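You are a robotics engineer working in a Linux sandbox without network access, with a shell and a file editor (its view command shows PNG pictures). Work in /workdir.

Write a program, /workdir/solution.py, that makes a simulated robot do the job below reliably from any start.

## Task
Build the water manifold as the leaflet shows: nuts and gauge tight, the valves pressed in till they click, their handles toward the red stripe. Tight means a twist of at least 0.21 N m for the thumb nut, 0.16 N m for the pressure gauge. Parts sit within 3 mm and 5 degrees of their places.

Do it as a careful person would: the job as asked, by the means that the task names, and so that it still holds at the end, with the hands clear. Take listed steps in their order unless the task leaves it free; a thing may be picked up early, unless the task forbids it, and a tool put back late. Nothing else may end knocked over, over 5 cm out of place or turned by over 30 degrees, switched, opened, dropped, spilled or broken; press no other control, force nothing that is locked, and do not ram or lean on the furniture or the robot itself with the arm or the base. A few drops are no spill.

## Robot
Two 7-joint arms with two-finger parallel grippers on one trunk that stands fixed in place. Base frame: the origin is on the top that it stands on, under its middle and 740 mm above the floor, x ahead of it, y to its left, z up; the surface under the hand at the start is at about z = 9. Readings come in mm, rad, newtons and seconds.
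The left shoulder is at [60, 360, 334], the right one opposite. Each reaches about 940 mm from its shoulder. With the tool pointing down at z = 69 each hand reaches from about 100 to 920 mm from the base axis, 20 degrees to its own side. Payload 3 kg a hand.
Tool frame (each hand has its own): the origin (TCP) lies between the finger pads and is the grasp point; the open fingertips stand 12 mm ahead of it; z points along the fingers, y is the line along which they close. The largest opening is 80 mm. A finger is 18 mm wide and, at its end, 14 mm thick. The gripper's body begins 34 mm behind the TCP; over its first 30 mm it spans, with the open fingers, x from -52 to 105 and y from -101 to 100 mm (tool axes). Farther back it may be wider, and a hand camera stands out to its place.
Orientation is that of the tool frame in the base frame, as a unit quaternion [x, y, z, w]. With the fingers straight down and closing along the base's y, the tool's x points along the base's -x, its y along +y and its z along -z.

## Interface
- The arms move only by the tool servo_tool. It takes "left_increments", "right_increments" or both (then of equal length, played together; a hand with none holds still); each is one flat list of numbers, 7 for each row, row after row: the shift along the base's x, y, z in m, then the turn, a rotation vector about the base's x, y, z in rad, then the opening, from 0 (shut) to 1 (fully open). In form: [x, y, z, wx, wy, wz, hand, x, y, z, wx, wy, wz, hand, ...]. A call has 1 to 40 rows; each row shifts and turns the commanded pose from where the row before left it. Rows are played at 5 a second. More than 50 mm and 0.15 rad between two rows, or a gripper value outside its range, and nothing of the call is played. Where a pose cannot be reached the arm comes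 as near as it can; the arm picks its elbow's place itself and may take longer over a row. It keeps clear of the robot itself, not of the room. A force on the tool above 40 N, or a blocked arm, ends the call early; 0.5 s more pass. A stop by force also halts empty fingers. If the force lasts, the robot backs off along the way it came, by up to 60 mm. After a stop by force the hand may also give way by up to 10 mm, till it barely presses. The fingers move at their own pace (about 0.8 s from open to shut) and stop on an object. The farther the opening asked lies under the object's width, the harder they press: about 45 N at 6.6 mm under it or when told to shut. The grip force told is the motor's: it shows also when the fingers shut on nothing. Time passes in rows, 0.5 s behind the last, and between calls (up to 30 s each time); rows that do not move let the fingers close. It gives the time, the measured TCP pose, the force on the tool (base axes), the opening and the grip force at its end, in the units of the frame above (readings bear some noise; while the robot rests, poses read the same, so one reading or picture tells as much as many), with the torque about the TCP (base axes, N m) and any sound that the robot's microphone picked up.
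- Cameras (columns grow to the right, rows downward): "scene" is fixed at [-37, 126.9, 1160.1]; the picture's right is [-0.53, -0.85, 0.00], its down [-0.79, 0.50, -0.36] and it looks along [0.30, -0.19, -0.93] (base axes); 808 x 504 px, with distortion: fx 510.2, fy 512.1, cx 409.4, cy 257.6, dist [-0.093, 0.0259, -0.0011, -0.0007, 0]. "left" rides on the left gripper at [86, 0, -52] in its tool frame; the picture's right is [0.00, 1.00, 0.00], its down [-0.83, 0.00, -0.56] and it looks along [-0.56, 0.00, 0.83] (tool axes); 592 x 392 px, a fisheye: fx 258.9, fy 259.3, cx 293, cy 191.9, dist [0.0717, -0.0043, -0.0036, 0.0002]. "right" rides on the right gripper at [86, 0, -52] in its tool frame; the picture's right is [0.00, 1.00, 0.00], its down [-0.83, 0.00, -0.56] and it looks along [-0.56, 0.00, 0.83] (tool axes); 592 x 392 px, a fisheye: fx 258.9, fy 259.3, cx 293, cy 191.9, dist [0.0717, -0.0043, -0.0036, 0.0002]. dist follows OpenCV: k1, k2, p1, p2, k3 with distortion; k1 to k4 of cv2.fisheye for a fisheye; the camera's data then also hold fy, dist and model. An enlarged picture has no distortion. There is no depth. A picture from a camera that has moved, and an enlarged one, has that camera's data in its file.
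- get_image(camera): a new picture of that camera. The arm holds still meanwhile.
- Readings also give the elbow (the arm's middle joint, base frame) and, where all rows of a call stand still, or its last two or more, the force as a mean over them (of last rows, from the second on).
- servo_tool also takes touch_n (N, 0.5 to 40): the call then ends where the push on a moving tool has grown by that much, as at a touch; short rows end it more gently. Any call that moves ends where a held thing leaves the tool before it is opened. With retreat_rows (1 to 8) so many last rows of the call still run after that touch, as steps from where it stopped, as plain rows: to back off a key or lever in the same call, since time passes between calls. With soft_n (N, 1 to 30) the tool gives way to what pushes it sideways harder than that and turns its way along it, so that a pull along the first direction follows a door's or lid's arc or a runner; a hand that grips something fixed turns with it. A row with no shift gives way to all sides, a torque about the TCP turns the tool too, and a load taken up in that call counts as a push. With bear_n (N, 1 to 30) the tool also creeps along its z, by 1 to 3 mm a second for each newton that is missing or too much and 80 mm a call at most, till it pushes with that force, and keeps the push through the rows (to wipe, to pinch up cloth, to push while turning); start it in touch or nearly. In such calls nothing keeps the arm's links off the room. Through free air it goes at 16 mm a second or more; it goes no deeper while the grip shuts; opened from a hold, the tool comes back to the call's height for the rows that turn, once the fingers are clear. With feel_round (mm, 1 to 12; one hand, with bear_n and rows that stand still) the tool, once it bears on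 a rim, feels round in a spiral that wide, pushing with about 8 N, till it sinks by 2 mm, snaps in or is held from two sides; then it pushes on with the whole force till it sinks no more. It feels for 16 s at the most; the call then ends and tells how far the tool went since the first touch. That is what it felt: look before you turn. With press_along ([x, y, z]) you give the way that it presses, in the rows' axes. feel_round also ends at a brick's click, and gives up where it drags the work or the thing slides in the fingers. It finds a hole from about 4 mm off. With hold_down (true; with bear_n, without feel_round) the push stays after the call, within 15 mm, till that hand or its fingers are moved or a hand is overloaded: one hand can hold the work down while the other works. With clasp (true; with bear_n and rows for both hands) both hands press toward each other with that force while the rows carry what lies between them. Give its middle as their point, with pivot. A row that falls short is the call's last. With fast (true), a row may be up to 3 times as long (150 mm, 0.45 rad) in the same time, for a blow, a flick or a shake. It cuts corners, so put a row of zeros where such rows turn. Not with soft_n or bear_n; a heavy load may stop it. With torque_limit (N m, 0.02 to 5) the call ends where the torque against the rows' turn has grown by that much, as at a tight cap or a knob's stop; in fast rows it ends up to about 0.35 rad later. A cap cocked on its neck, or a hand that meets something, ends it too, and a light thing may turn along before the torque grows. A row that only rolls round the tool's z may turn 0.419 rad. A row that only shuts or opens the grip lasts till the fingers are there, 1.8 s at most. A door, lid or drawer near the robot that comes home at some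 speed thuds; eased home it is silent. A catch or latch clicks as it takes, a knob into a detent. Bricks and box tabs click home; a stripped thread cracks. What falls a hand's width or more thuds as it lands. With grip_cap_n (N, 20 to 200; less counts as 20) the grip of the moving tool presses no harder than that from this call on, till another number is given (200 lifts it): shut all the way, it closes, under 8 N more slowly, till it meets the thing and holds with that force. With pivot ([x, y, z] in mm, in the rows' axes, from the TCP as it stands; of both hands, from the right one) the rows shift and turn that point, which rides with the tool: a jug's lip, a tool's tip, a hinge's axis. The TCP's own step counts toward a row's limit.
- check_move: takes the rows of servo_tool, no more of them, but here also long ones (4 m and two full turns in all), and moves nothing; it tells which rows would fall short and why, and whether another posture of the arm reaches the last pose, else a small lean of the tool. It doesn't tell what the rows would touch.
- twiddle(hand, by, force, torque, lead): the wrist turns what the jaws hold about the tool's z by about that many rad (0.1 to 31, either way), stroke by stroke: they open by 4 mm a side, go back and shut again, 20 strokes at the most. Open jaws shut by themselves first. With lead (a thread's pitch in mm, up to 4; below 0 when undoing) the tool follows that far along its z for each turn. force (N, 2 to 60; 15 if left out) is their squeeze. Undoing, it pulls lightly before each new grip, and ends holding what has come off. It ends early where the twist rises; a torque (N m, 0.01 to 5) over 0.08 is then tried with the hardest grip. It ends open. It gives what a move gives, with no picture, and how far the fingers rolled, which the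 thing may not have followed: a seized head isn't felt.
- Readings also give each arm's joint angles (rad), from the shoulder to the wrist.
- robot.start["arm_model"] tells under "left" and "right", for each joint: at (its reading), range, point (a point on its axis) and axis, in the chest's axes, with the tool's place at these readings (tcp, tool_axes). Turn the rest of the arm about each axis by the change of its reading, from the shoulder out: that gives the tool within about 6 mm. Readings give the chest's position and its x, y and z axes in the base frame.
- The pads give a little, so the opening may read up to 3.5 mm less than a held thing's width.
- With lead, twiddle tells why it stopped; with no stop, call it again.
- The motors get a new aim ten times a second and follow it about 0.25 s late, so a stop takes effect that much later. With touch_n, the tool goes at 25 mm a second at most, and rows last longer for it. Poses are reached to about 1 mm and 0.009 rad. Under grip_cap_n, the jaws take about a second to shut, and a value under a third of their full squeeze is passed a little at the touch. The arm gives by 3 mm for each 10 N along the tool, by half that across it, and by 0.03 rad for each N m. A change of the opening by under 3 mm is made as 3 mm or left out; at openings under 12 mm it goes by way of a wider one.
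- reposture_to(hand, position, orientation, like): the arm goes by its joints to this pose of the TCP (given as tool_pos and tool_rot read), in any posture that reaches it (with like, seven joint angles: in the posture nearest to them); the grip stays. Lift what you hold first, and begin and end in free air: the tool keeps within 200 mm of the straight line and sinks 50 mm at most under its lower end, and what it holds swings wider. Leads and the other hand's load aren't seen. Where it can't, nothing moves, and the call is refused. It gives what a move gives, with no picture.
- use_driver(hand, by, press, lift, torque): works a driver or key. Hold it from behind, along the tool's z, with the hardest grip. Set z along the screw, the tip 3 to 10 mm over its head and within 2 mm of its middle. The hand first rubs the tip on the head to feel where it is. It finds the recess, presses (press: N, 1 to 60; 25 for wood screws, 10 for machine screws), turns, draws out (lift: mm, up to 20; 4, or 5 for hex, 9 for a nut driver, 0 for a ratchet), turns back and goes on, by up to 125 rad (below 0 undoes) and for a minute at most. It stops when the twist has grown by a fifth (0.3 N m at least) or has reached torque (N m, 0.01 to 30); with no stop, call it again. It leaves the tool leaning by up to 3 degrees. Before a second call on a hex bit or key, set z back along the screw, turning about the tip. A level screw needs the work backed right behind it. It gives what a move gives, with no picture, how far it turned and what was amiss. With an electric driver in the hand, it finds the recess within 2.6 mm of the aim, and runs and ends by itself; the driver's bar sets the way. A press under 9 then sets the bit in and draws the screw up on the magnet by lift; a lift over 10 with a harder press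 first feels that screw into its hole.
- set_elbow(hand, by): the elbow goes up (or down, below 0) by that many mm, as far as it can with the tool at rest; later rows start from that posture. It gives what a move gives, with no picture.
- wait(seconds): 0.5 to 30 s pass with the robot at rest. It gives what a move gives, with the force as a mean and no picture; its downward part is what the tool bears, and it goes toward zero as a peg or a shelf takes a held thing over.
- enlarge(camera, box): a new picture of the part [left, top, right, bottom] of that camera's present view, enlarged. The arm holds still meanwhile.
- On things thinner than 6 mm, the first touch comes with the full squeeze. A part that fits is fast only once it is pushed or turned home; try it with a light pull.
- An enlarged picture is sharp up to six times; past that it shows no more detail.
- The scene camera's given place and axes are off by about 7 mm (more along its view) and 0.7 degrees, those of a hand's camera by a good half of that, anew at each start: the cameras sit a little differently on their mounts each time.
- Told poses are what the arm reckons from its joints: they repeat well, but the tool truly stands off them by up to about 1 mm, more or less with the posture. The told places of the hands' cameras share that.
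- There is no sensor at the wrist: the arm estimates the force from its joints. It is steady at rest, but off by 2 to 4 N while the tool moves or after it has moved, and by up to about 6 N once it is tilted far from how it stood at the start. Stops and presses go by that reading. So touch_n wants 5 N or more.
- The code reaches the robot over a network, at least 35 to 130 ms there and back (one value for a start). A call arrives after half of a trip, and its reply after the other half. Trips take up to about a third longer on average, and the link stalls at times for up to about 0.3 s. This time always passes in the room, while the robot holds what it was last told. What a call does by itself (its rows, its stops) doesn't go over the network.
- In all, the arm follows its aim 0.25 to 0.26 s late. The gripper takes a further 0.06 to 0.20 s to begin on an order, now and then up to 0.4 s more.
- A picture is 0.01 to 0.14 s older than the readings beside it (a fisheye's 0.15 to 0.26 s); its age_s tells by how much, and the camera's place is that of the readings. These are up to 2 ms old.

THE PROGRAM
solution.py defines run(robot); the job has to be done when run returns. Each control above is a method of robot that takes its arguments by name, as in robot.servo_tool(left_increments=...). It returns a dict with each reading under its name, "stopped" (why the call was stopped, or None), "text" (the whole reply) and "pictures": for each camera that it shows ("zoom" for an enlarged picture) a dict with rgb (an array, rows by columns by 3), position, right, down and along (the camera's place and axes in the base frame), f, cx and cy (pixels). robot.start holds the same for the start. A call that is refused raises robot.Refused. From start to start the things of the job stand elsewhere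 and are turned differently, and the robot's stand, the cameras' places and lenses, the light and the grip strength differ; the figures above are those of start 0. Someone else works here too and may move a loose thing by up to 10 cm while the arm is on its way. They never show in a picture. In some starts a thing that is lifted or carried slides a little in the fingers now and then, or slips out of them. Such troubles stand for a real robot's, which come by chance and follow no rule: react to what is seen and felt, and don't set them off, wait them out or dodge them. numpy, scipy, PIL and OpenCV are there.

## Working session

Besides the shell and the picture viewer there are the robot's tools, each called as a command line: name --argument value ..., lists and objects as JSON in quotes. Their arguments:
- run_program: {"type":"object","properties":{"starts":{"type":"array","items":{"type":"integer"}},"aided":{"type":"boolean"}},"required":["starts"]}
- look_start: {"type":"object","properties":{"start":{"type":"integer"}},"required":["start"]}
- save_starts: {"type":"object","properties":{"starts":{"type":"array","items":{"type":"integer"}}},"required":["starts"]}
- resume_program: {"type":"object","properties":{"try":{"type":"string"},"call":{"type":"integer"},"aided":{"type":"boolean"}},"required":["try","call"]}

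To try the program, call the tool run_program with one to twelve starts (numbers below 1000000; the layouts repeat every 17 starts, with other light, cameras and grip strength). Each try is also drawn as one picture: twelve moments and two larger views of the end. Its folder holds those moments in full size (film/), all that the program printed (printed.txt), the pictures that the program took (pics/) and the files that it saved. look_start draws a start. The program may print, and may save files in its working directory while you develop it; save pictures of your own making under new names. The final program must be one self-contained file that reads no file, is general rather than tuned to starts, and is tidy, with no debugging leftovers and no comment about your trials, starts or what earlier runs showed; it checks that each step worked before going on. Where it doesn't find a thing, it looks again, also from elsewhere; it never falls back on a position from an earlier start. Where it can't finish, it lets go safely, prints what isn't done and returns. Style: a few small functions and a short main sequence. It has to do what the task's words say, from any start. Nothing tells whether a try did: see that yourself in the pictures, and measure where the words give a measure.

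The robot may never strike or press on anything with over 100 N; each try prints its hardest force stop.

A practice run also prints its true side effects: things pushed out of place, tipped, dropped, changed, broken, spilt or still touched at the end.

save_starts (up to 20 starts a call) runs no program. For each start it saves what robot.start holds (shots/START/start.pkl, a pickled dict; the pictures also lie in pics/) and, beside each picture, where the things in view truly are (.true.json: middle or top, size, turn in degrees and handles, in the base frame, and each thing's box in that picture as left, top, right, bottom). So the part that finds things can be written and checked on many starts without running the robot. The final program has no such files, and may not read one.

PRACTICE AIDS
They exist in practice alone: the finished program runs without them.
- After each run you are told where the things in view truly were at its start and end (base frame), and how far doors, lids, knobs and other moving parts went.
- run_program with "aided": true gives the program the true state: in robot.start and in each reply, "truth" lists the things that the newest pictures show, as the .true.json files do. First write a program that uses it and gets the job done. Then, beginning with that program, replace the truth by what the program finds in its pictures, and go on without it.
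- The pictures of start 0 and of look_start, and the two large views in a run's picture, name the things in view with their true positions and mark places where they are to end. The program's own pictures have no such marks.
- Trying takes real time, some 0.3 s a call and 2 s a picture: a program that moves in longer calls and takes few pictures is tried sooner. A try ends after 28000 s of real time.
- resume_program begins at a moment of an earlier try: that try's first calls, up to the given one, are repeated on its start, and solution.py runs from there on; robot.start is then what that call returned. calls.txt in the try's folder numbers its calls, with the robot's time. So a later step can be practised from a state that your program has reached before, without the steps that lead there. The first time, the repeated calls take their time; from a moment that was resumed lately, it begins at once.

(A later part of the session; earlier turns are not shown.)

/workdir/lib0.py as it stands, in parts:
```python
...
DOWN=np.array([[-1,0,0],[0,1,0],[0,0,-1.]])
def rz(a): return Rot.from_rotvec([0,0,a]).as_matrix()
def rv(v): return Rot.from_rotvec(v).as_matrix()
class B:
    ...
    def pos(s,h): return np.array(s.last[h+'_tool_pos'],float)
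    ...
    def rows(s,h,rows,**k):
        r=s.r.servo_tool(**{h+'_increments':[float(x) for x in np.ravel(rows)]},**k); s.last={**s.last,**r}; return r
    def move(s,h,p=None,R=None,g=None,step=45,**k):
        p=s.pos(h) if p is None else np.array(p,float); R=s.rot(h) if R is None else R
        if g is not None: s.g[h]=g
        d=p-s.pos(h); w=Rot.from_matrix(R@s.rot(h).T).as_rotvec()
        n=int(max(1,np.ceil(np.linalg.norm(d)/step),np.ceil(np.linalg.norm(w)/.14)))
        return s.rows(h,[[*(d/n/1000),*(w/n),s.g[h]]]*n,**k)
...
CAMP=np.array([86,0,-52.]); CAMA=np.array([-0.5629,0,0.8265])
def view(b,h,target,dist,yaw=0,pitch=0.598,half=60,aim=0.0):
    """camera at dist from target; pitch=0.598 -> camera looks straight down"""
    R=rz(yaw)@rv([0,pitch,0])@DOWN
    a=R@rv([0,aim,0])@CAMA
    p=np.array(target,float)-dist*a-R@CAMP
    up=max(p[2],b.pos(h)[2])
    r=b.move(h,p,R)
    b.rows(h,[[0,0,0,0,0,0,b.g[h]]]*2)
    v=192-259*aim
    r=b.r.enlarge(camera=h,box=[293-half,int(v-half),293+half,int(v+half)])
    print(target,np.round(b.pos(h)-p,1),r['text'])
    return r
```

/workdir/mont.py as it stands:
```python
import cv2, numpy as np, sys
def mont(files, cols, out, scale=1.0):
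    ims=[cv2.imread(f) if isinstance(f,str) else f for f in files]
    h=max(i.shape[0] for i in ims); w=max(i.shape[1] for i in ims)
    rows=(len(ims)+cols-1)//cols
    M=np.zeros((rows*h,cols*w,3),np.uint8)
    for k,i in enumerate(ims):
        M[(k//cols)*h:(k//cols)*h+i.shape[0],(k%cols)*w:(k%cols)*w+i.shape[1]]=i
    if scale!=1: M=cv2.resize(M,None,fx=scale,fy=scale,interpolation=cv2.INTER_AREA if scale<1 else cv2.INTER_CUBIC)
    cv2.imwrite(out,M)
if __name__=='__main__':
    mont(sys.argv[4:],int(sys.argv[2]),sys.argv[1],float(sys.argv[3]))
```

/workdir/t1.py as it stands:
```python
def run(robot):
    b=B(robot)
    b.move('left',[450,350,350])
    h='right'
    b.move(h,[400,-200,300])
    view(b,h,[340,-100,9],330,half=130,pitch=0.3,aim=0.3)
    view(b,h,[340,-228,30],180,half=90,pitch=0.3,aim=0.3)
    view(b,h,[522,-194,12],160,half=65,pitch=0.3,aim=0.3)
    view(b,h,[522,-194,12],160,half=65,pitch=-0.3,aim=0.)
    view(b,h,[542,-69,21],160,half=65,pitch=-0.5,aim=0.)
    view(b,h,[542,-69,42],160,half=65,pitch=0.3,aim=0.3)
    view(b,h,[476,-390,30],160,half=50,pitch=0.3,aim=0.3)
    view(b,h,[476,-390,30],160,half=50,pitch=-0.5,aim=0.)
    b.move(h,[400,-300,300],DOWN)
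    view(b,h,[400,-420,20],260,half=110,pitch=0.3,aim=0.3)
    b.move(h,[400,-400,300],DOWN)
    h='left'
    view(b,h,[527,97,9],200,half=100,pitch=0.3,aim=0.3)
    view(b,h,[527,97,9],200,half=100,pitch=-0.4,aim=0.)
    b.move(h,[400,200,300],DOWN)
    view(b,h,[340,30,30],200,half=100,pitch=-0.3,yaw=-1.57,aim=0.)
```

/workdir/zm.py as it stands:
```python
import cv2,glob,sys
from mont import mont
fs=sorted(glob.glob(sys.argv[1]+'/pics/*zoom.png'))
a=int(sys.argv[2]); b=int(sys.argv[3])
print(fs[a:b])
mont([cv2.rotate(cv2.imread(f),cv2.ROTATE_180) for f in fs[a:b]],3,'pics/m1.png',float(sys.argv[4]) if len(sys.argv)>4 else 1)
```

View /workdir/pics/m1.png

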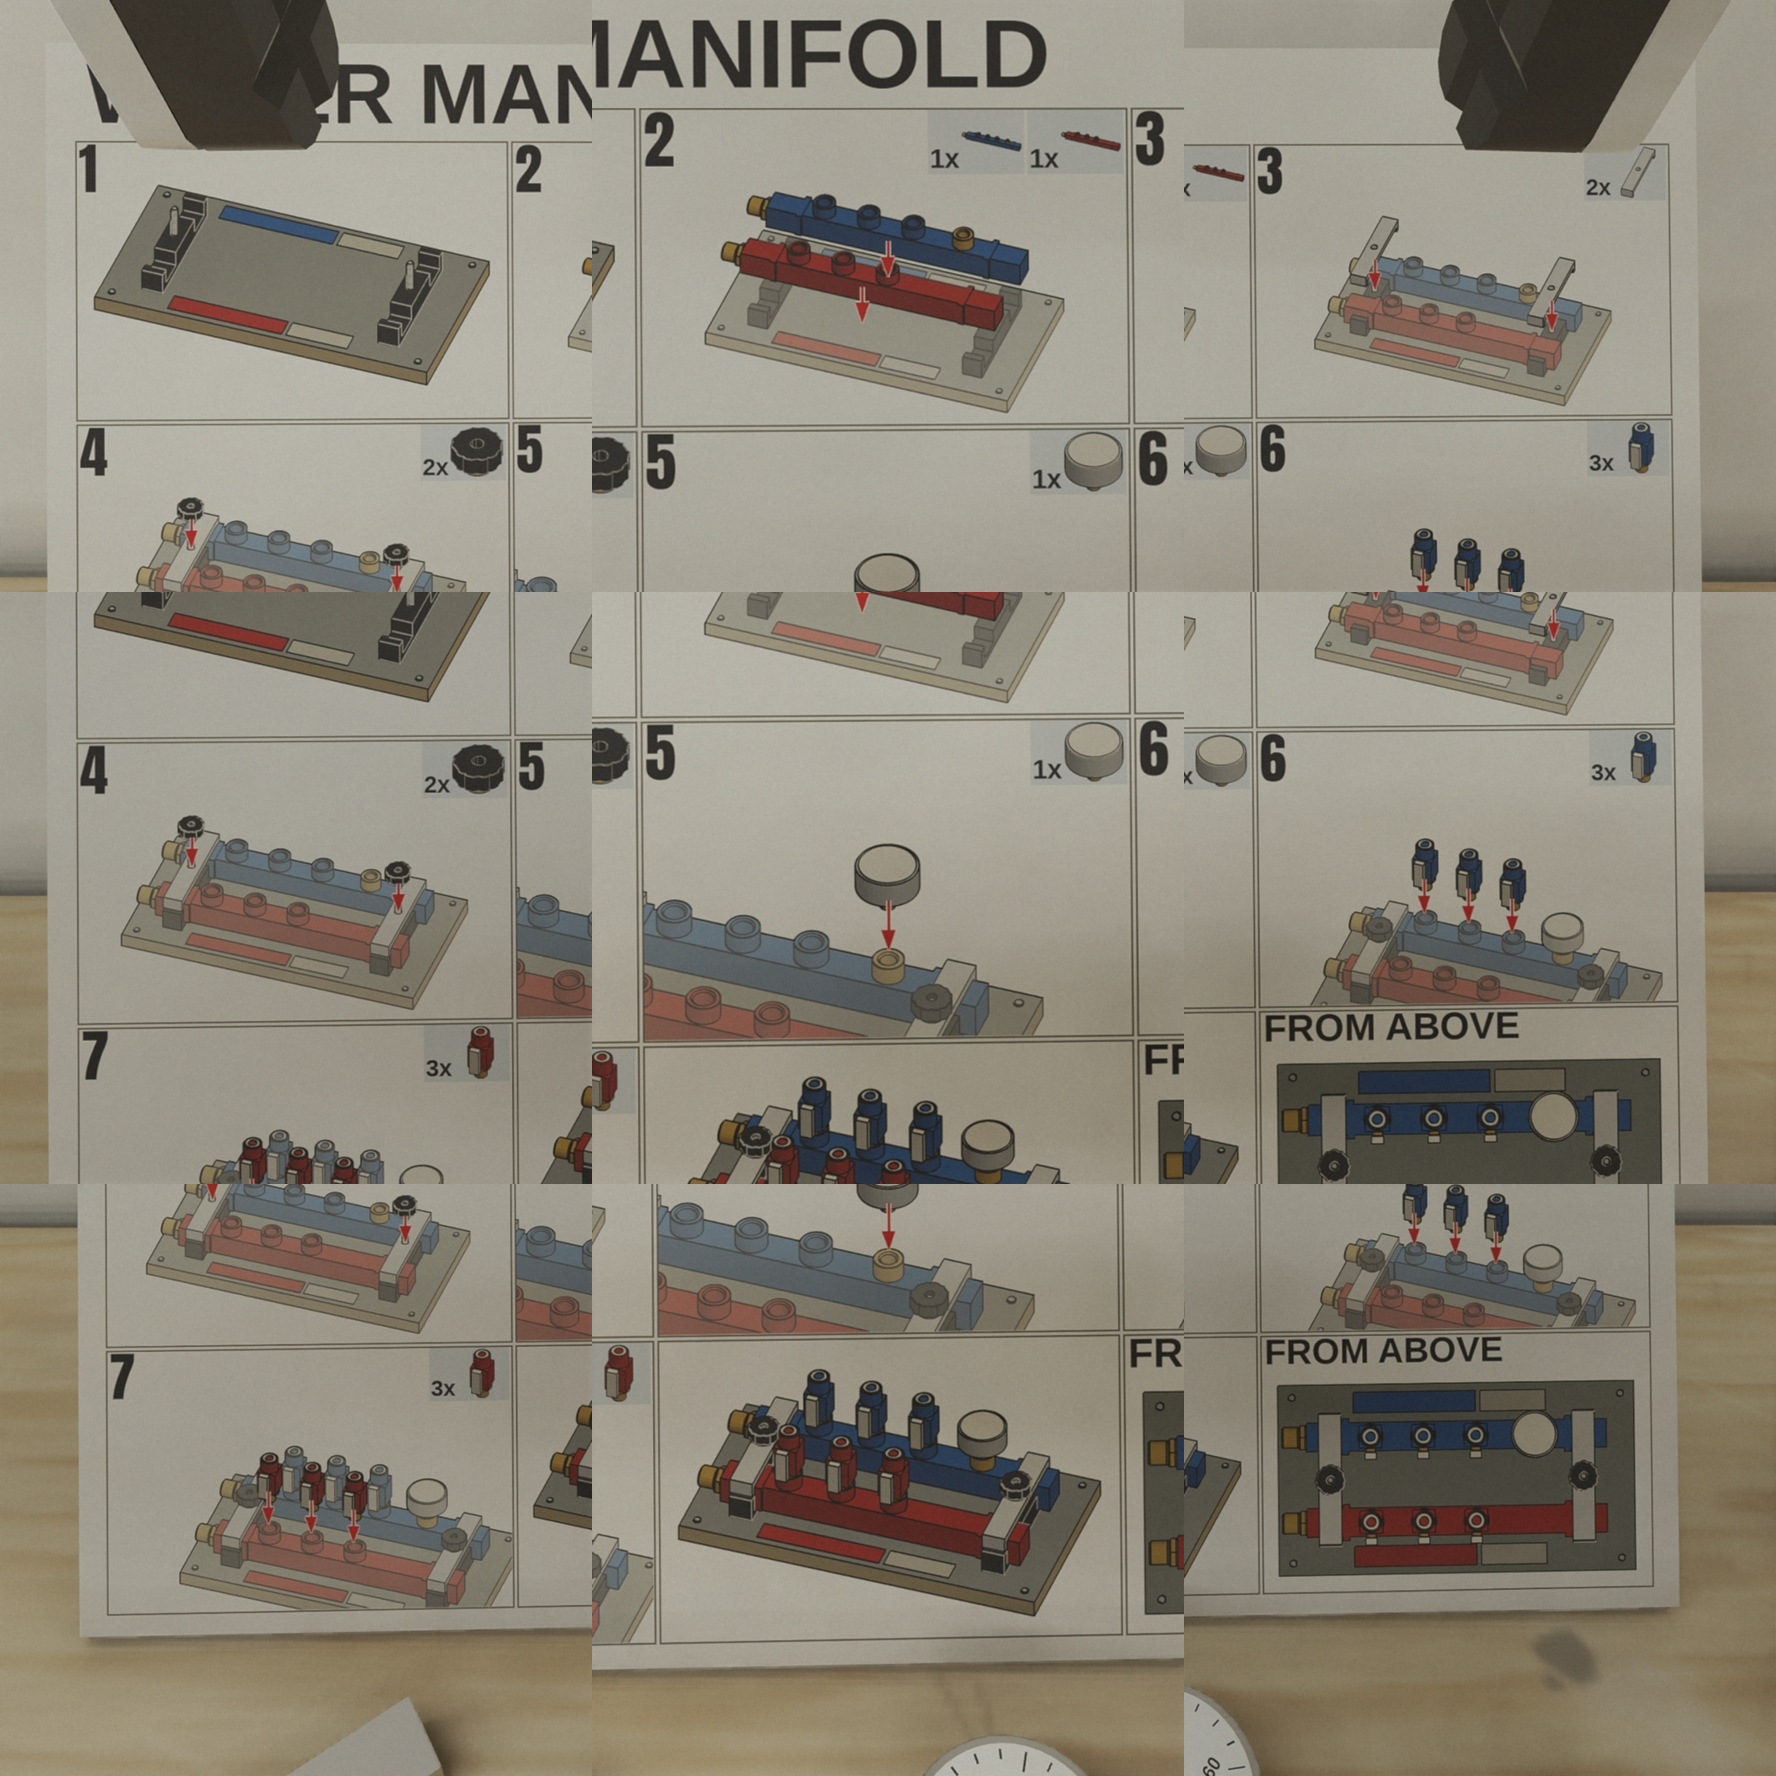

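```bash
cd /workdir; sed -i 's/int(v-half),293+half/max(0,int(v-half)),293+half/' lib0.py; sed -i 's/half=130,pitch=0.3,aim=0.3/half=130,pitch=0.5,aim=0.1/' t1.py; cat lib0.py t1.py > solution.py
```

```text
(no output)
```

run_program --starts '[0]'

```text
start 0: the program ran to its end; ended at 49 s after 41 calls; force stops 0; side effects: none; picture: runs/005_start0/film.png
truly, at the start (base frame, mm): hot water manifold middle [370.0, 257.0, 23.0], turned -6.0 degrees; cold water manifold middle [205.0, 161.0, 23.0], turned -7.0 degrees; clamp strap middle [382.0, 422.0, 9.0], turned -145.0 degrees; clamp strap middle [527.0, 97.0, 9.0], turned 37.0 degrees; hot outlet valve middle [202.0, -362.0, 12.0], turned 67.0 degrees; hot outlet valve middle [191.0, -231.0, 12.0], turned -109.0 degrees; hot outlet valve middle [576.0, -316.0, 12.0], turned 119.0 degrees; cold outlet valve middle [210.0, -490.0, 12.0], turned -107.0 degrees; cold outlet valve middle [522.0, -194.0, 12.0], turned -159.0 degrees; cold outlet valve middle [578.0, -493.0, 12.0], turned -16.0 degrees; thumb nut middle [476.0, -390.0, 30.0], turned -97.0 degrees; thumb nut middle [382.0, -434.0, 30.0], turned -70.0 degrees; pressure gauge middle [542.0, -69.0, 21.0], turned -37.0 degrees; manifold leaflet middle [702.0, -41.0, 133.0], turned -89.0 degrees
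truly, at the end (base frame, mm): hot water manifold middle [370.0, 257.0, 23.0], turned -6.0 degrees; cold water manifold middle [205.0, 161.0, 23.0], turned -7.0 degrees; clamp strap middle [382.0, 422.0, 9.0], turned -145.0 degrees; clamp strap middle [527.0, 97.0, 9.0], turned 37.0 degrees; hot outlet valve middle [202.0, -362.0, 12.0], turned 67.0 degrees; hot outlet valve middle [191.0, -231.0, 12.0], turned -109.0 degrees; hot outlet valve middle [576.0, -316.0, 12.0], turned 119.0 degrees; cold outlet valve middle [210.0, -490.0, 12.0], turned -107.0 degrees; cold outlet valve middle [522.0, -194.0, 12.0], turned -159.0 degrees; cold outlet valve middle [578.0, -493.0, 12.0], turned -16.0 degrees; thumb nut middle [476.0, -390.0, 30.0], turned -97.0 degrees; thumb nut middle [382.0, -434.0, 30.0], turned -70.0 degrees; pressure gauge middle [542.0, -69.0, 21.0], turned -37.0 degrees; manifold leaflet middle [702.0, -41.0, 133.0], turned -89.0 degrees
[340, -100, 9] [ 0.9 -0.5 -0.2] 1.90 times; it has an f, cx and cy of its own
[340, -228, 30] [-0.6 -0.2  0.7] 2.81 times; it has an f, cx and cy of its own
[522, -194, 12] [ 0.5  0.  -0.8] 4.08 times; it has an f, cx and cy of its own
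[522, -194, 12] [ 0.4 -0.1  0.5] 4.40 times; it has an f, cx and cy of its own
[542, -69, 21] [-0.5  0.   0.4] 4.40 times; it has an f, cx and cy of its own
[542, -69, 42] [0.6 0.  0.1] 4.08 times; it has an f, cx and cy of its own
[476, -390, 30] [-0.1  0.7  0.1] 5.38 times; it has an f, cx and cy of its own
[476, -390, 30] [ 0.3 -0.3 -0.2] 5.80 times; it has an f, cx and cy of its own
[400, -420, 20] [-0.   0.3  0.2] 2.17 times; it has an f, cx and cy of its own
[527, 97, 9] [-0.2  0.2  0.3] 2.46 times; it has an f, cx and cy of its own
[527, 97, 9] [-0.1  0.6  1.1] 2.73 times; it has an f, cx and cy of its own
[340, 30, 30] [0.2 1.  0.8] 2.73 times; it has an f, cx and cy of its own
```

```bash
cd /workdir; python3 zm.py runs/005_start0 0 12 0.85
```

```text
['runs/005_start0/pics/006_zoom.png', 'runs/005_start0/pics/009_zoom.png', 'runs/005_start0/pics/013_zoom.png', 'runs/005_start0/pics/016_zoom.png', 'runs/005_start0/pics/020_zoom.png', 'runs/005_start0/pics/023_zoom.png', 'runs/005_start0/pics/027_zoom.png', 'runs/005_start0/pics/031_zoom.png', 'runs/005_start0/pics/036_zoom.png', 'runs/005_start0/pics/041_zoom.png', 'runs/005_start0/pics/044_zoom.png', 'runs/005_start0/pics/049_zoom.png']
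```

View /workdir/pics/m1.png

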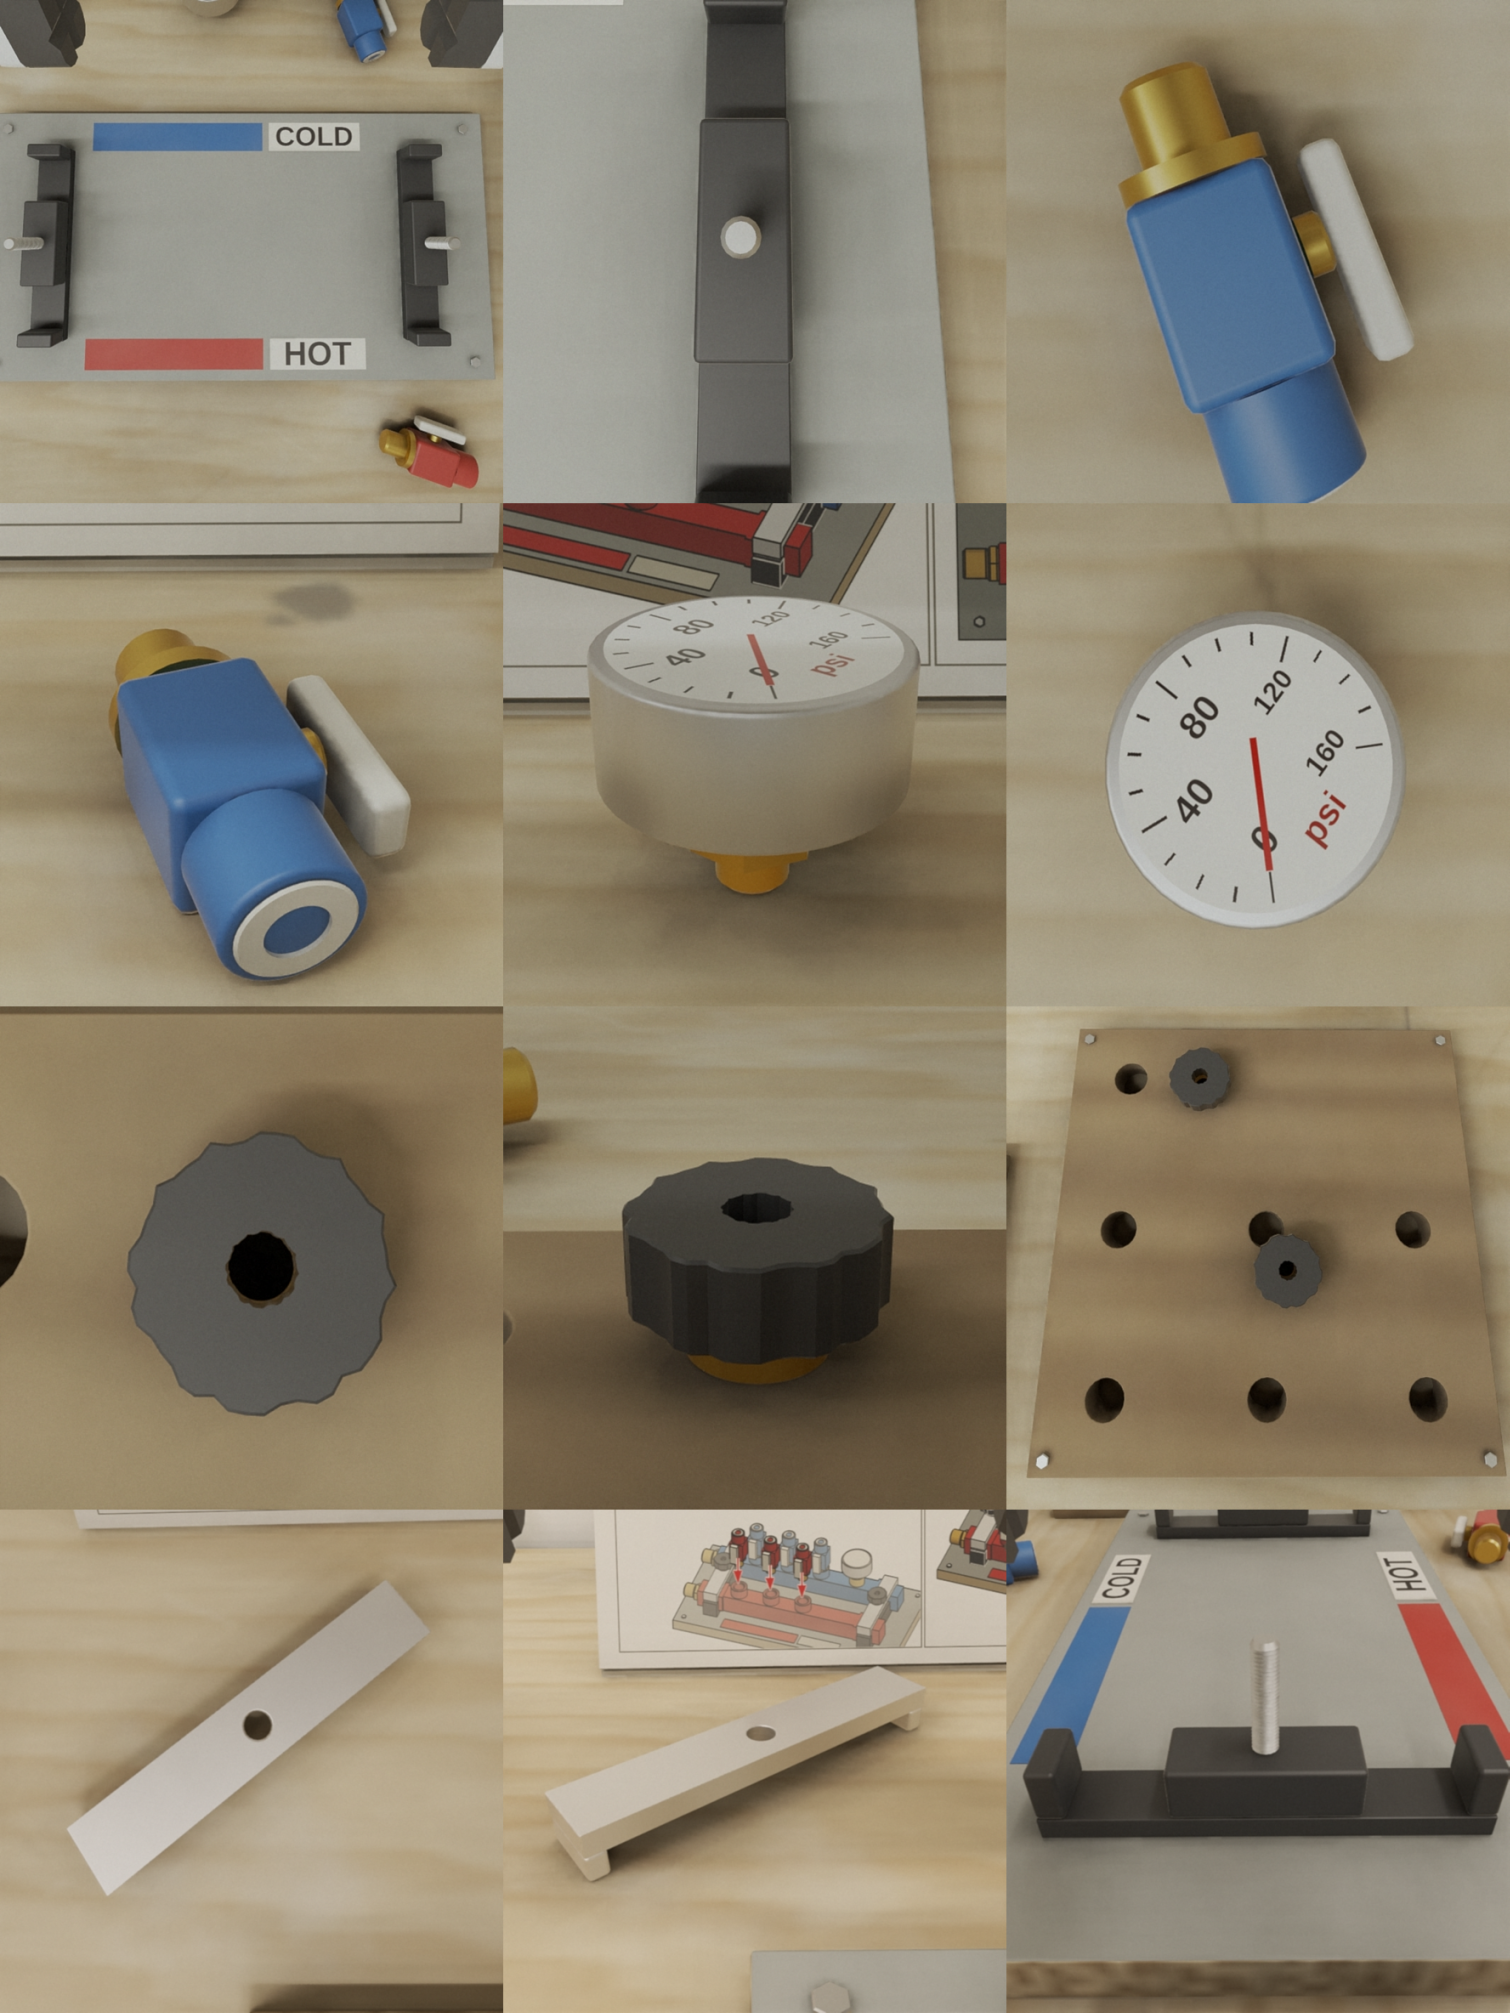

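```bash
cd /workdir; cat runs/005_start0/pics/013_zoom.json; echo; cat runs/005_start0/pics/016_zoom.json; echo; cat runs/005_start0/pics/006_zoom.json; echo; cat runs/005_start0/calls.txt | head -12;  cat > t1.py <<'EOF'
import pickle
LOG=[]
def snap(b,h,tag,box=None):
    r=b.r.get_image(camera=h) if box is None else b.r.enlarge(camera=h,box=box)
    p=list(r['pictures'].values())[0]
    LOG.append(dict(tag=tag,h=h,pic=p,read={k:v for k,v in b.last.items() if k not in('pictures','text','truth')}))
def look(b,h,target,dist,yaw,pitch,aim,half,tag,roll=0):
    R=rz(yaw)@rv([roll,0,0])@rv([0,pitch,0])@DOWN
    a=R@rv([0,aim,0])@CAMA
    p=np.array(target,float)-dist*a-R@CAMP
    b.move(h,p,R); b.rows(h,[[0,0,0,0,0,0,b.g[h]]]*2)
    v=192-259*aim
    snap(b,h,tag)
    if half: snap(b,h,tag+'z',[293-half,max(0,int(v-half)),293+half,int(v+half)])
    print(tag,np.round(b.pos(h)-p,1))
def run(robot):
    b=B(robot)
    b.move('left',[450,450,350])
    for h,s in (('right',1),('left',-1)):
        b.move(h,[400,-100,300])
        for g in (1,.5,0):
            b.move(h,g=g); b.rows(h,[[0,0,0,0,0,0,g]]*4)
            snap(b,h,'fing%g'%g); snap(b,h,'fingz%g'%g,[143,230,443,392])
        b.move(h,g=1)
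        for yaw,pitch in ((0,0),(0,.5),(1.2,.3),(2.4,0),(1.57,-.2),(0,-.2),(-1.2,.3),(-2.,0)):
            look(b,h,[340,-100,9],300,yaw*s,pitch,.2,120,'plate')
        b.move(h,[400,-100,300],DOWN)
        b.move(h,[400,-450*s,300],DOWN)
        if h=='right': pass
    h='left'
    for t,yaw,pitch in (([205,161,30],1.45,.4),([300,150,30],1.45,.4),([130,170,30],1.45,.4),([205,161,30],1.45,-.4),([370,257,30],1.45,.4),([370,257,30],-1.7,-.3),):
        if yaw<0: b.move(h,[400,250,300],DOWN)
        look(b,h,t,260 if t[0] in(205,370) else 170,yaw,pitch,.15,140,'bar')
    b.move('left',[400,120,300],rz(1.57)@DOWN)
    b.move('right',[400,-200,300],rv([1.0,0,0])@rz(1.57)@DOWN)
    snap(b,'right','hand'); snap(b,'right','handz',[173,100,413,340])
    b.move('left',[400,120,300],rz(0)@DOWN)
    snap(b,'right','hand'); snap(b,'right','handz',[173,100,413,340])
    pickle.dump(LOG,open('log.pkl','wb'))
EOF
cat lib0.py t1.py > solution.py
```

```text
{"position": [523.1, -193.7, 171.4], "right": [0.0069, 1.0, 0.0011], "down": [0.9556, -0.007, 0.2947], "along": [0.2947, -0.001, -0.9556], "f": 1055.1, "cx": 295.8, "cy": 644.4, "age_s": 0.22}
{"position": [397.7, -194.1, 113.0], "right": [0.0023, 1.0, -0.0009], "down": [0.6276, -0.0007, 0.7785], "along": [0.7785, -0.0024, -0.6276], "f": 1140.2, "cx": 295.8, "cy": 295.3, "age_s": 0.204}
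{"position": [341.6, -100.4, 338.8], "right": [0.0021, 1.0, -0.0007], "down": [0.995, -0.0021, 0.0999], "along": [0.0999, -0.0009, -0.9951], "f": 491.7, "cx": 295.8, "cy": 362.1, "age_s": 0.204}
1 2.1 s servo_tool
2 3.7 s servo_tool
3 5.1 s servo_tool
4 6.1 s servo_tool
5 6.2 s enlarge
6 7.6 s servo_tool
7 8.6 s servo_tool
8 8.7 s enlarge
9 10.4 s servo_tool
10 11.4 s servo_tool
11 11.5 s enlarge
12 13.2 s servo_tool
```

run_program --starts '[0]'

```text
start 0: the program ran to its end; ended at 125 s after 129 calls; force stops 0; side effects: none; picture: runs/006_start0/film.png
truly, at the start (base frame, mm): hot water manifold middle [370.0, 257.0, 23.0], turned -6.0 degrees; cold water manifold middle [205.0, 161.0, 23.0], turned -7.0 degrees; clamp strap middle [382.0, 422.0, 9.0], turned -145.0 degrees; clamp strap middle [527.0, 97.0, 9.0], turned 37.0 degrees; hot outlet valve middle [202.0, -362.0, 12.0], turned 67.0 degrees; hot outlet valve middle [191.0, -231.0, 12.0], turned -109.0 degrees; hot outlet valve middle [576.0, -316.0, 12.0], turned 119.0 degrees; cold outlet valve middle [210.0, -490.0, 12.0], turned -107.0 degrees; cold outlet valve middle [522.0, -194.0, 12.0], turned -159.0 degrees; cold outlet valve middle [578.0, -493.0, 12.0], turned -16.0 degrees; thumb nut middle [476.0, -390.0, 30.0], turned -97.0 degrees; thumb nut middle [382.0, -434.0, 30.0], turned -70.0 degrees; pressure gauge middle [542.0, -69.0, 21.0], turned -37.0 degrees; manifold leaflet middle [702.0, -41.0, 133.0], turned -89.0 degrees
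truly, at the end (base frame, mm): hot water manifold middle [370.0, 257.0, 23.0], turned -6.0 degrees; cold water manifold middle [205.0, 161.0, 23.0], turned -7.0 degrees; clamp strap middle [382.0, 422.0, 9.0], turned -145.0 degrees; clamp strap middle [527.0, 97.0, 9.0], turned 37.0 degrees; hot outlet valve middle [202.0, -362.0, 12.0], turned 67.0 degrees; hot outlet valve middle [191.0, -231.0, 12.0], turned -109.0 degrees; hot outlet valve middle [576.0, -316.0, 12.0], turned 119.0 degrees; cold outlet valve middle [210.0, -490.0, 12.0], turned -107.0 degrees; cold outlet valve middle [522.0, -194.0, 12.0], turned -159.0 degrees; cold outlet valve middle [578.0, -493.0, 12.0], turned -16.0 degrees; thumb nut middle [476.0, -390.0, 30.0], turned -97.0 degrees; thumb nut middle [382.0, -434.0, 30.0], turned -70.0 degrees; pressure gauge middle [542.0, -69.0, 21.0], turned -37.0 degrees; manifold leaflet middle [702.0, -41.0, 133.0], turned -89.0 degrees
plate [ 0.6 -0.4  0.2]
plate [-0.5 -0.2  0. ]
plate [ 0.5  0.3 -0.1]
plate [ 0.5 -0.4 -0.6]
plate [-0.7  0.8  0.1]
plate [-0.1 -0.7  0.1]
plate [ 0.6  0.5 -0.4]
plate [ 0.2 -0.4  0. ]
plate [0.5 0.6 0.8]
plate [ 0.4  0.1 -0.7]
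plate [ 0.  -0.1  0.1]
plate [ 0.1 -0.1 -0.2]
plate [0.5 0.4 0.3]
plate [-0.1  0.1 -0.3]
plate [-0.1 -0.1  0.8]
plate [ 0.2 17.2 -0.9]
bar [56.8 72.4 27.8]
bar [-38.7  79.1 117.7]
bar [131.3  59.2 117.7]
bar [ 73.3 212.6  48.5]
bar [-108.8  -24.4   27.8]
bar [-0.1  0.6 -0.9]
```

```bash
cd /workdir; ls runs/006_start0
```

```text
calls.txt
film
film.png
log.pkl
pics
printed.txt
solution.py
```

```bash
cd /workdir; python3 - <<'EOF'
import pickle,cv2,numpy as np
from mont import mont
L=pickle.load(open('runs/006_start0/log.pkl','rb'))
for i,e in enumerate(L):
    if e['tag'] in('bar','hand'): print(i,e['tag'],e['h'],e['read'][e['h']+'_joint angles'],e['read'][e['h']+'_tool_pos'])
g=lambda i:L[i]['pic']['rgb'][...,::-1]
idx=[i for i,e in enumerate(L) if e['tag'] in('fingz1','fingz0','handz','barz')]
print(idx)
mont([g(i) for i in [1,5,57,59,45,55]],3,'pics/m1.png',0.85)
EOF
```

```text
44 bar left [-0.771, -1.532, 0.927, 3.032, 1.08, 1.847, 0.354] [267.4, 279.6, 236.1]
46 bar left [-0.771, -1.532, 0.927, 3.032, 1.08, 1.847, 0.354] [267.4, 279.6, 236.1]
48 bar left [-0.771, -1.532, 0.927, 3.032, 1.08, 1.847, 0.354] [267.4, 279.7, 236.1]
50 bar left [-0.777, -1.55, 0.934, 3.032, 1.087, 1.864, 0.351] [266.8, 278.8, 236.1]
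52 bar left [-0.777, -1.55, 0.934, 3.032, 1.087, 1.864, 0.351] [266.8, 278.8, 236.1]
54 bar left [-0.665, -0.525, 0.681, 2.864, 0.796, 0.941, -2.321] [380.1, 336.2, 195.4]
56 hand right [0.316, -0.485, -0.243, 2.787, 1.077, 1.065, -2.155] [400.2, -199.0, 299.5]
58 hand right [0.314, -0.487, -0.243, 2.787, 1.079, 1.065, -2.154] [400.2, -199.4, 299.5]
[1, 5, 23, 27, 45, 47, 49, 51, 53, 55, 57, 59]
```

View /workdir/pics/m1.png

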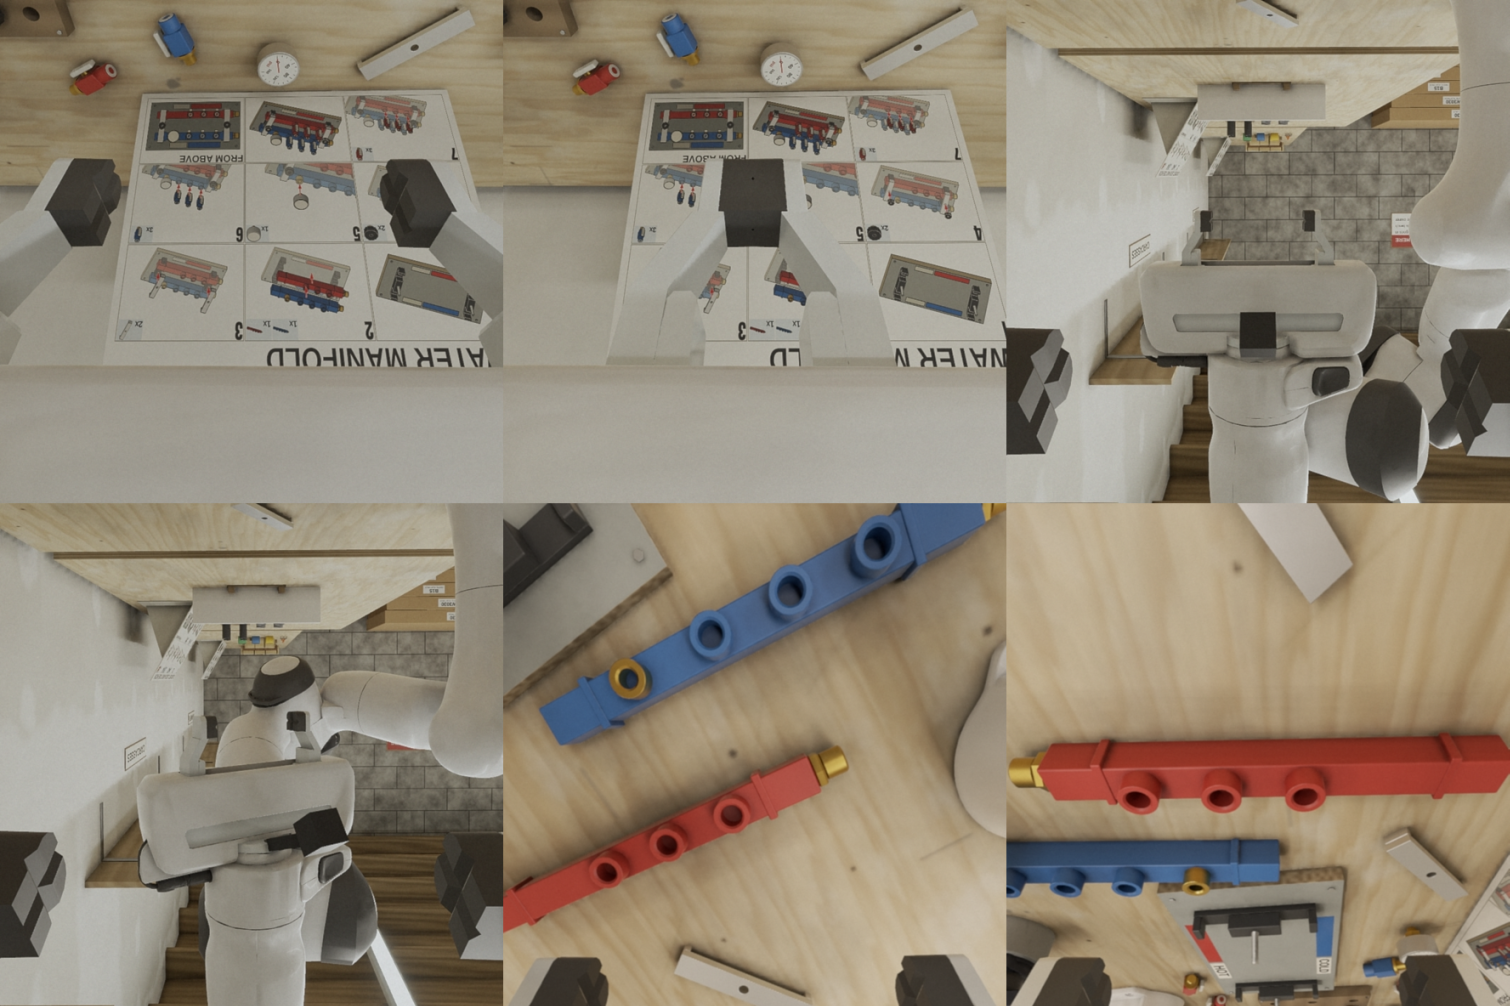

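```bash
cd /workdir; mkdir -p src
cat > src/geom.py <<'EOF'
import itertools
import math

import cv2
import numpy as np
from scipy import ndimage
from scipy.optimize import least_squares
from scipy.spatial import ConvexHull
from scipy.spatial.transform import Rotation

# ---------------------------------------------------------------- poses (4x4, mm)

X, Y, Z = np.eye(3)


def pose(p=(0, 0, 0), turn=(0, 0, 0)):
    """Pose from a position and a rotation vector or matrix."""
    T = np.eye(4)
    turn = np.asarray(turn, float)
    T[:3, :3] = turn if turn.ndim == 2 else cv2.Rodrigues(turn.copy())[0]
    T[:3, 3] = p
    return T


def shift(x=0.0, y=0.0, z=0.0):
    return pose((x, y, z))


def spin(axis, angle):
    return pose(turn=np.asarray(axis) * angle)


def inv(T):
    return pose(-T[:3, 3] @ T[:3, :3], T[:3, :3].T)


def apply(T, points):
    return np.asarray(points, float) @ T[:3, :3].T + T[:3, 3]


def rotvec(T):
    return Rotation.from_matrix(T[:3, :3]).as_rotvec()


def unit(v):
    return v / np.maximum(np.linalg.norm(v, axis=-1, keepdims=True), 1e-9)


def heading(v):
    return math.atan2(v[1], v[0])


def apart(A, B):
    """Distance (mm) and angle (rad) between two poses."""
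    return np.linalg.norm(A[:3, 3] - B[:3, 3]), np.linalg.norm(rotvec(inv(A) @ B))


# ---------------------------------------------------------------- shapes


class Solid:
    """A convex piece of a thing, of one colour."""

    def __init__(self, colour, points):
        hull = ConvexHull(points)
        self.colour = colour
        self.points = np.asarray(points, float)[hull.vertices]
        self.planes = np.unique(hull.equations.round(4), axis=0)

    def entry(self, eye, rays):
        """How far along each ray the solid begins (inf: missed)."""
        speed = rays @ self.planes[:, :3].T
        gap = -(self.planes[:, :3] @ eye + self.planes[:, 3])
        t = gap / np.where(np.abs(speed) < 1e-9, 1e-9, speed)
        near, far = np.where(speed < 0, t, 0).max(1), np.where(speed >= 0, t, np.inf).min(1)
        return np.where(near < far, near, np.inf)


def box(colour, x, y, z, bevel=0.0):
    corners = np.array(list(itertools.product(x, y, z)), float)
    inward = np.sign(corners.mean(0) - corners) * bevel
    return Solid(colour, np.vstack([corners + inward * (1 - axis) for axis in np.eye(3)]))


def rod(colour, width, span, at=(0, 0), along=2, bevel=0.0, sides=28):
    angles = np.arange(sides) * 2 * np.pi / sides
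    rings = [(width / 2, span[0] + bevel), (width / 2, span[1] - bevel),
             (width / 2 - bevel, span[0]), (width / 2 - bevel, span[1])]
    points = [(at[0] + r * np.cos(a), at[1] + r * np.sin(a), h) for r, h in rings for a in angles]
    return Solid(colour, np.roll(points, along + 1, axis=1))
EOF
cat > src/view.py <<'EOF'


# ---------------------------------------------------------------- pictures

TINTS = {"red": (1, -1, 0), "blue": (-1, 0, 1), "brass": (0, 1, -1), "dark": (-.33, -.33, -.33),
         "pale": (-.6, 0, 1.2)}


class View:
    """One picture with the pose of its camera."""

    def __init__(self, picture, mount=np.eye(4)):
        axes = np.array([picture["right"], picture["down"], picture["along"]]).T
        self.told = pose(picture["position"], Rotation.from_matrix(axes).as_matrix())
        self.T = self.told @ mount
        self.rgb = picture["rgb"]
        self.logs = np.log(cv2.GaussianBlur(self.rgb.astype(np.float32), (0, 0), 0.8) + 12)
        self.f = np.array([picture["f"], picture.get("fy", picture["f"])])
        self.centre = np.array([picture["cx"], picture["cy"]])
        self.dist = picture["dist"] if picture.get("model") == "fisheye" else None

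    def bend(self, angle):
        """Image radius, in focal lengths, of a ray this far off the axis."""
        if self.dist is None:
            return np.tan(np.minimum(angle, 1.5))
        return angle * np.polyval([*self.dist[::-1], 1], np.minimum(angle, 1.5) ** 2)

    def project(self, points, camera=None):
        p = apply(inv(self.T if camera is None else camera), points)
        r = np.hypot(p[..., 0], p[..., 1]) + 1e-9
        return self.centre + self.f * p[..., :2] * (self.bend(np.arctan2(r, p[..., 2])) / r)[..., None]

    def rays(self, pixels):
        q = (np.asarray(pixels, float) - self.centre) / self.f
        angles = np.linspace(0, 1.5, 1500)
        angle = np.interp(np.linalg.norm(q, axis=-1), self.bend(angles), angles)[..., None]
        return np.concatenate([unit(q) * np.sin(angle), np.cos(angle)], -1) @ self.T[:3, :3].T

    def on_level(self, pixels, z):
        rays = self.rays(pixels)
        return self.T[:3, 3] + rays * ((z - self.T[2, 3]) / rays[..., 2:])

    def inside(self, pixels, margin=2):
        return ((pixels > margin) & (pixels < np.array(self.rgb.shape[1::-1]) - margin - 1)).all(-1)

    def sample(self, image, pixels):
        return cv2.remap(image, pixels.astype(np.float32), None, cv2.INTER_LINEAR, borderMode=cv2.BORDER_REPLICATE)


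def outline(solid, eye, step):
    """Points on a solid's outline as seen from eye, and the outward directions there."""
    ahead = unit(solid.points.mean(0) - eye)
    across = unit(np.cross(ahead, (0.31, 0.73, 0.61)))
    d = solid.points - eye
    flat = np.stack([d @ across, d @ np.cross(ahead, across)], 1) / np.maximum(d @ ahead, 1)[:, None]
    ring = solid.points[cv2.convexHull(flat.astype(np.float32), returnPoints=False).ravel()]
    edges = np.roll(ring, -1, 0) - ring
    lengths = np.linalg.norm(np.cross(edges, unit(ring - eye)), axis=1) + 1e-9
    ends = np.cumsum(lengths)
    s = np.arange(step / 2, ends[-1], step)
    i = np.searchsorted(ends, s)
    points = ring[i] + edges[i] * (1 - (ends[i] - s) / lengths[i])[:, None]
    return points, unit(np.cross(edges[i], points - eye))


def visible_outline(view, shape, T, others, step):
    """Outline points of a thing that nothing hides and that have another colour beside them."""
    eye = apply(inv(T), view.T[:3, 3])
    pieces = [(s, *outline(s, eye, step)) for s in shape if s.colour in TINTS]
    owner = np.concatenate([[k] * len(p[1]) for k, p in enumerate(pieces)]).astype(int)
    points, out = (np.vstack([p[k] for p in pieces]) for k in (1, 2))
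    colour = np.array([p[0].colour for p in pieces])[owner]
    depth = np.linalg.norm(points - eye, axis=1)
    keep = view.inside(view.project(apply(T, points)), 4)
    for solids, U in [(shape, T), *others]:
        M = inv(U) @ T
        origin = apply(M, eye)
        on, beside = (unit(points + side * out - eye) @ M[:3, :3].T for side in (-0.2, 1.0))
        for solid in solids:
            i = np.flatnonzero(keep)
            hidden = (solid.entry(origin, on[i]) < depth[i] - 1) & np.array([p[0] is not solid for p in pieces])[owner[i]]
            next_to = solid.entry(origin, beside[i])
            keep[i] = ~(hidden | (next_to < np.where(colour[i] == solid.colour, np.inf, depth[i] - 8)))
    return points[keep], out[keep], colour[keep]


def find_edges(view, shape, T, others, reach, step):
    """For each outline point the nearby place in the picture where its colour ends."""
    points, out, colour = visible_outline(view, shape, T, others, step)
    if not len(points):
        return points, np.zeros((0, 2)), np.zeros((0, 2)), np.zeros(0)
    pixels = view.project(apply(T, points))
    per_mm = view.project(apply(T, points + out)) - pixels
    scale = np.linalg.norm(per_mm, axis=1)
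    n = int(np.clip(reach * np.median(scale), 3, 40)) + 1
    offsets = np.arange(-n, n + 1)
    lines = view.sample(view.logs, pixels[:, None] + offsets[None, :, None] * unit(per_mm)[:, None])
    fall = -np.gradient(np.einsum("ijk,ik->ij", lines, np.array([TINTS[c] for c in colour])), axis=1)
    best = (fall * (1 - 0.5 * (offsets / n) ** 2))[:, 1:-1].argmax(1) + 1
    a, b, c = (fall[np.arange(len(best)), best + k] for k in (-1, 0, 1))
    place = offsets[best] + np.clip((c - a) / np.maximum(2 * (2 * b - a - c), 1e-6), -1, 1)
    weight = np.clip((b - 0.008) / 0.03, 0, 1) * (b >= np.maximum(a, c))
    return points, pixels + place[:, None] * unit(per_mm), per_mm / scale[:, None] ** 2, weight


def misfit(view, edges, T, camera=None):
    """How far (mm) each outline point lies from the edge that was found for it."""
    points, pixels, normal, _ = edges
    return ((view.project(apply(T, points), camera) - pixels) * normal).sum(1)
EOF
cat > dev.py <<'EOF'
import pickle,sys,glob,json,os
for f in ['geom','view','shapes','see']:
    if os.path.exists(f'/workdir/src/{f}.py'): exec(compile(open(f'/workdir/src/{f}.py').read(),f,'exec'))
from mont import mont
np.set_printoptions(precision=2,suppress=True,linewidth=160)
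def ortho(view,T,xs,ys,res,grid=10):
    """rectified on plane z=0 of T; picture: x up, y left"""
    gx=np.arange(xs[1],xs[0],-res); gy=np.arange(ys[1],ys[0],-res)
    P=np.stack(np.broadcast_arrays(gx[:,None],gy[None,:],0.),-1)
    im=view.sample(view.rgb,view.project(apply(T,P)))[...,::-1].copy()
    if grid:
        o=im.copy()
        for x in np.arange(np.ceil(xs[0]/grid)*grid,xs[1],grid):
            r=int(round((xs[1]-x)/res)); cv2.line(o,(0,r),(im.shape[1],r),(0,255,0),1); cv2.putText(im,'%d'%x,(0,r),0,.35,(0,0,0))
        for y in np.arange(np.ceil(ys[0]/grid)*grid,ys[1],grid):
            c=int(round((ys[1]-y)/res)); cv2.line(o,(c,0),(c,im.shape[0]),(0,255,0),1); cv2.putText(im,'%d'%y,(c-8,10),0,.3,(0,0,0))
        im=cv2.addWeighted(im,.8,o,.2,0)
    return im
def draw(view,things,others=(),step=1.5,scale=1,im=None):
    if im is None: im=cv2.resize(view.rgb[...,::-1].copy(),None,fx=scale,fy=scale,interpolation=cv2.INTER_CUBIC)
    for k,(shape,T) in enumerate(things):
        p,o,c=visible_outline(view,shape,T,[t for j,t in enumerate(things) if j!=k]+list(others),step)
        if len(p):
            for u in (view.project(apply(T,p))+.5)*scale-.5: cv2.circle(im,(int(u[0]*16),int(u[1]*16)),12,(0,255,0),-1,cv2.LINE_AA,4)
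    return im
def loadpic(f):
    p=json.load(open(f[:-4]+'.json')); p['rgb']=cv2.imread(f)[...,::-1].copy(); return p
EOF
python3 - <<'EOF'
exec(open('dev.py').read())
L=pickle.load(open('runs/006_start0/log.pkl','rb'))
v=View(L[8]['pic'])
print(L[8]['tag'],v.T)
v=View(L[9]['pic'])
cv2.imwrite('pics/m1.png',ortho(v,shift(340,-100,12),(-110,110),(-190,190),.3))
EOF
```

```text
plate [[  0.    1.    0.1 370.7]
 [  1.   -0.   -0.  -99.9]
 [  0.    0.1  -1.  307.3]
 [  0.    0.    0.    1. ]]
```

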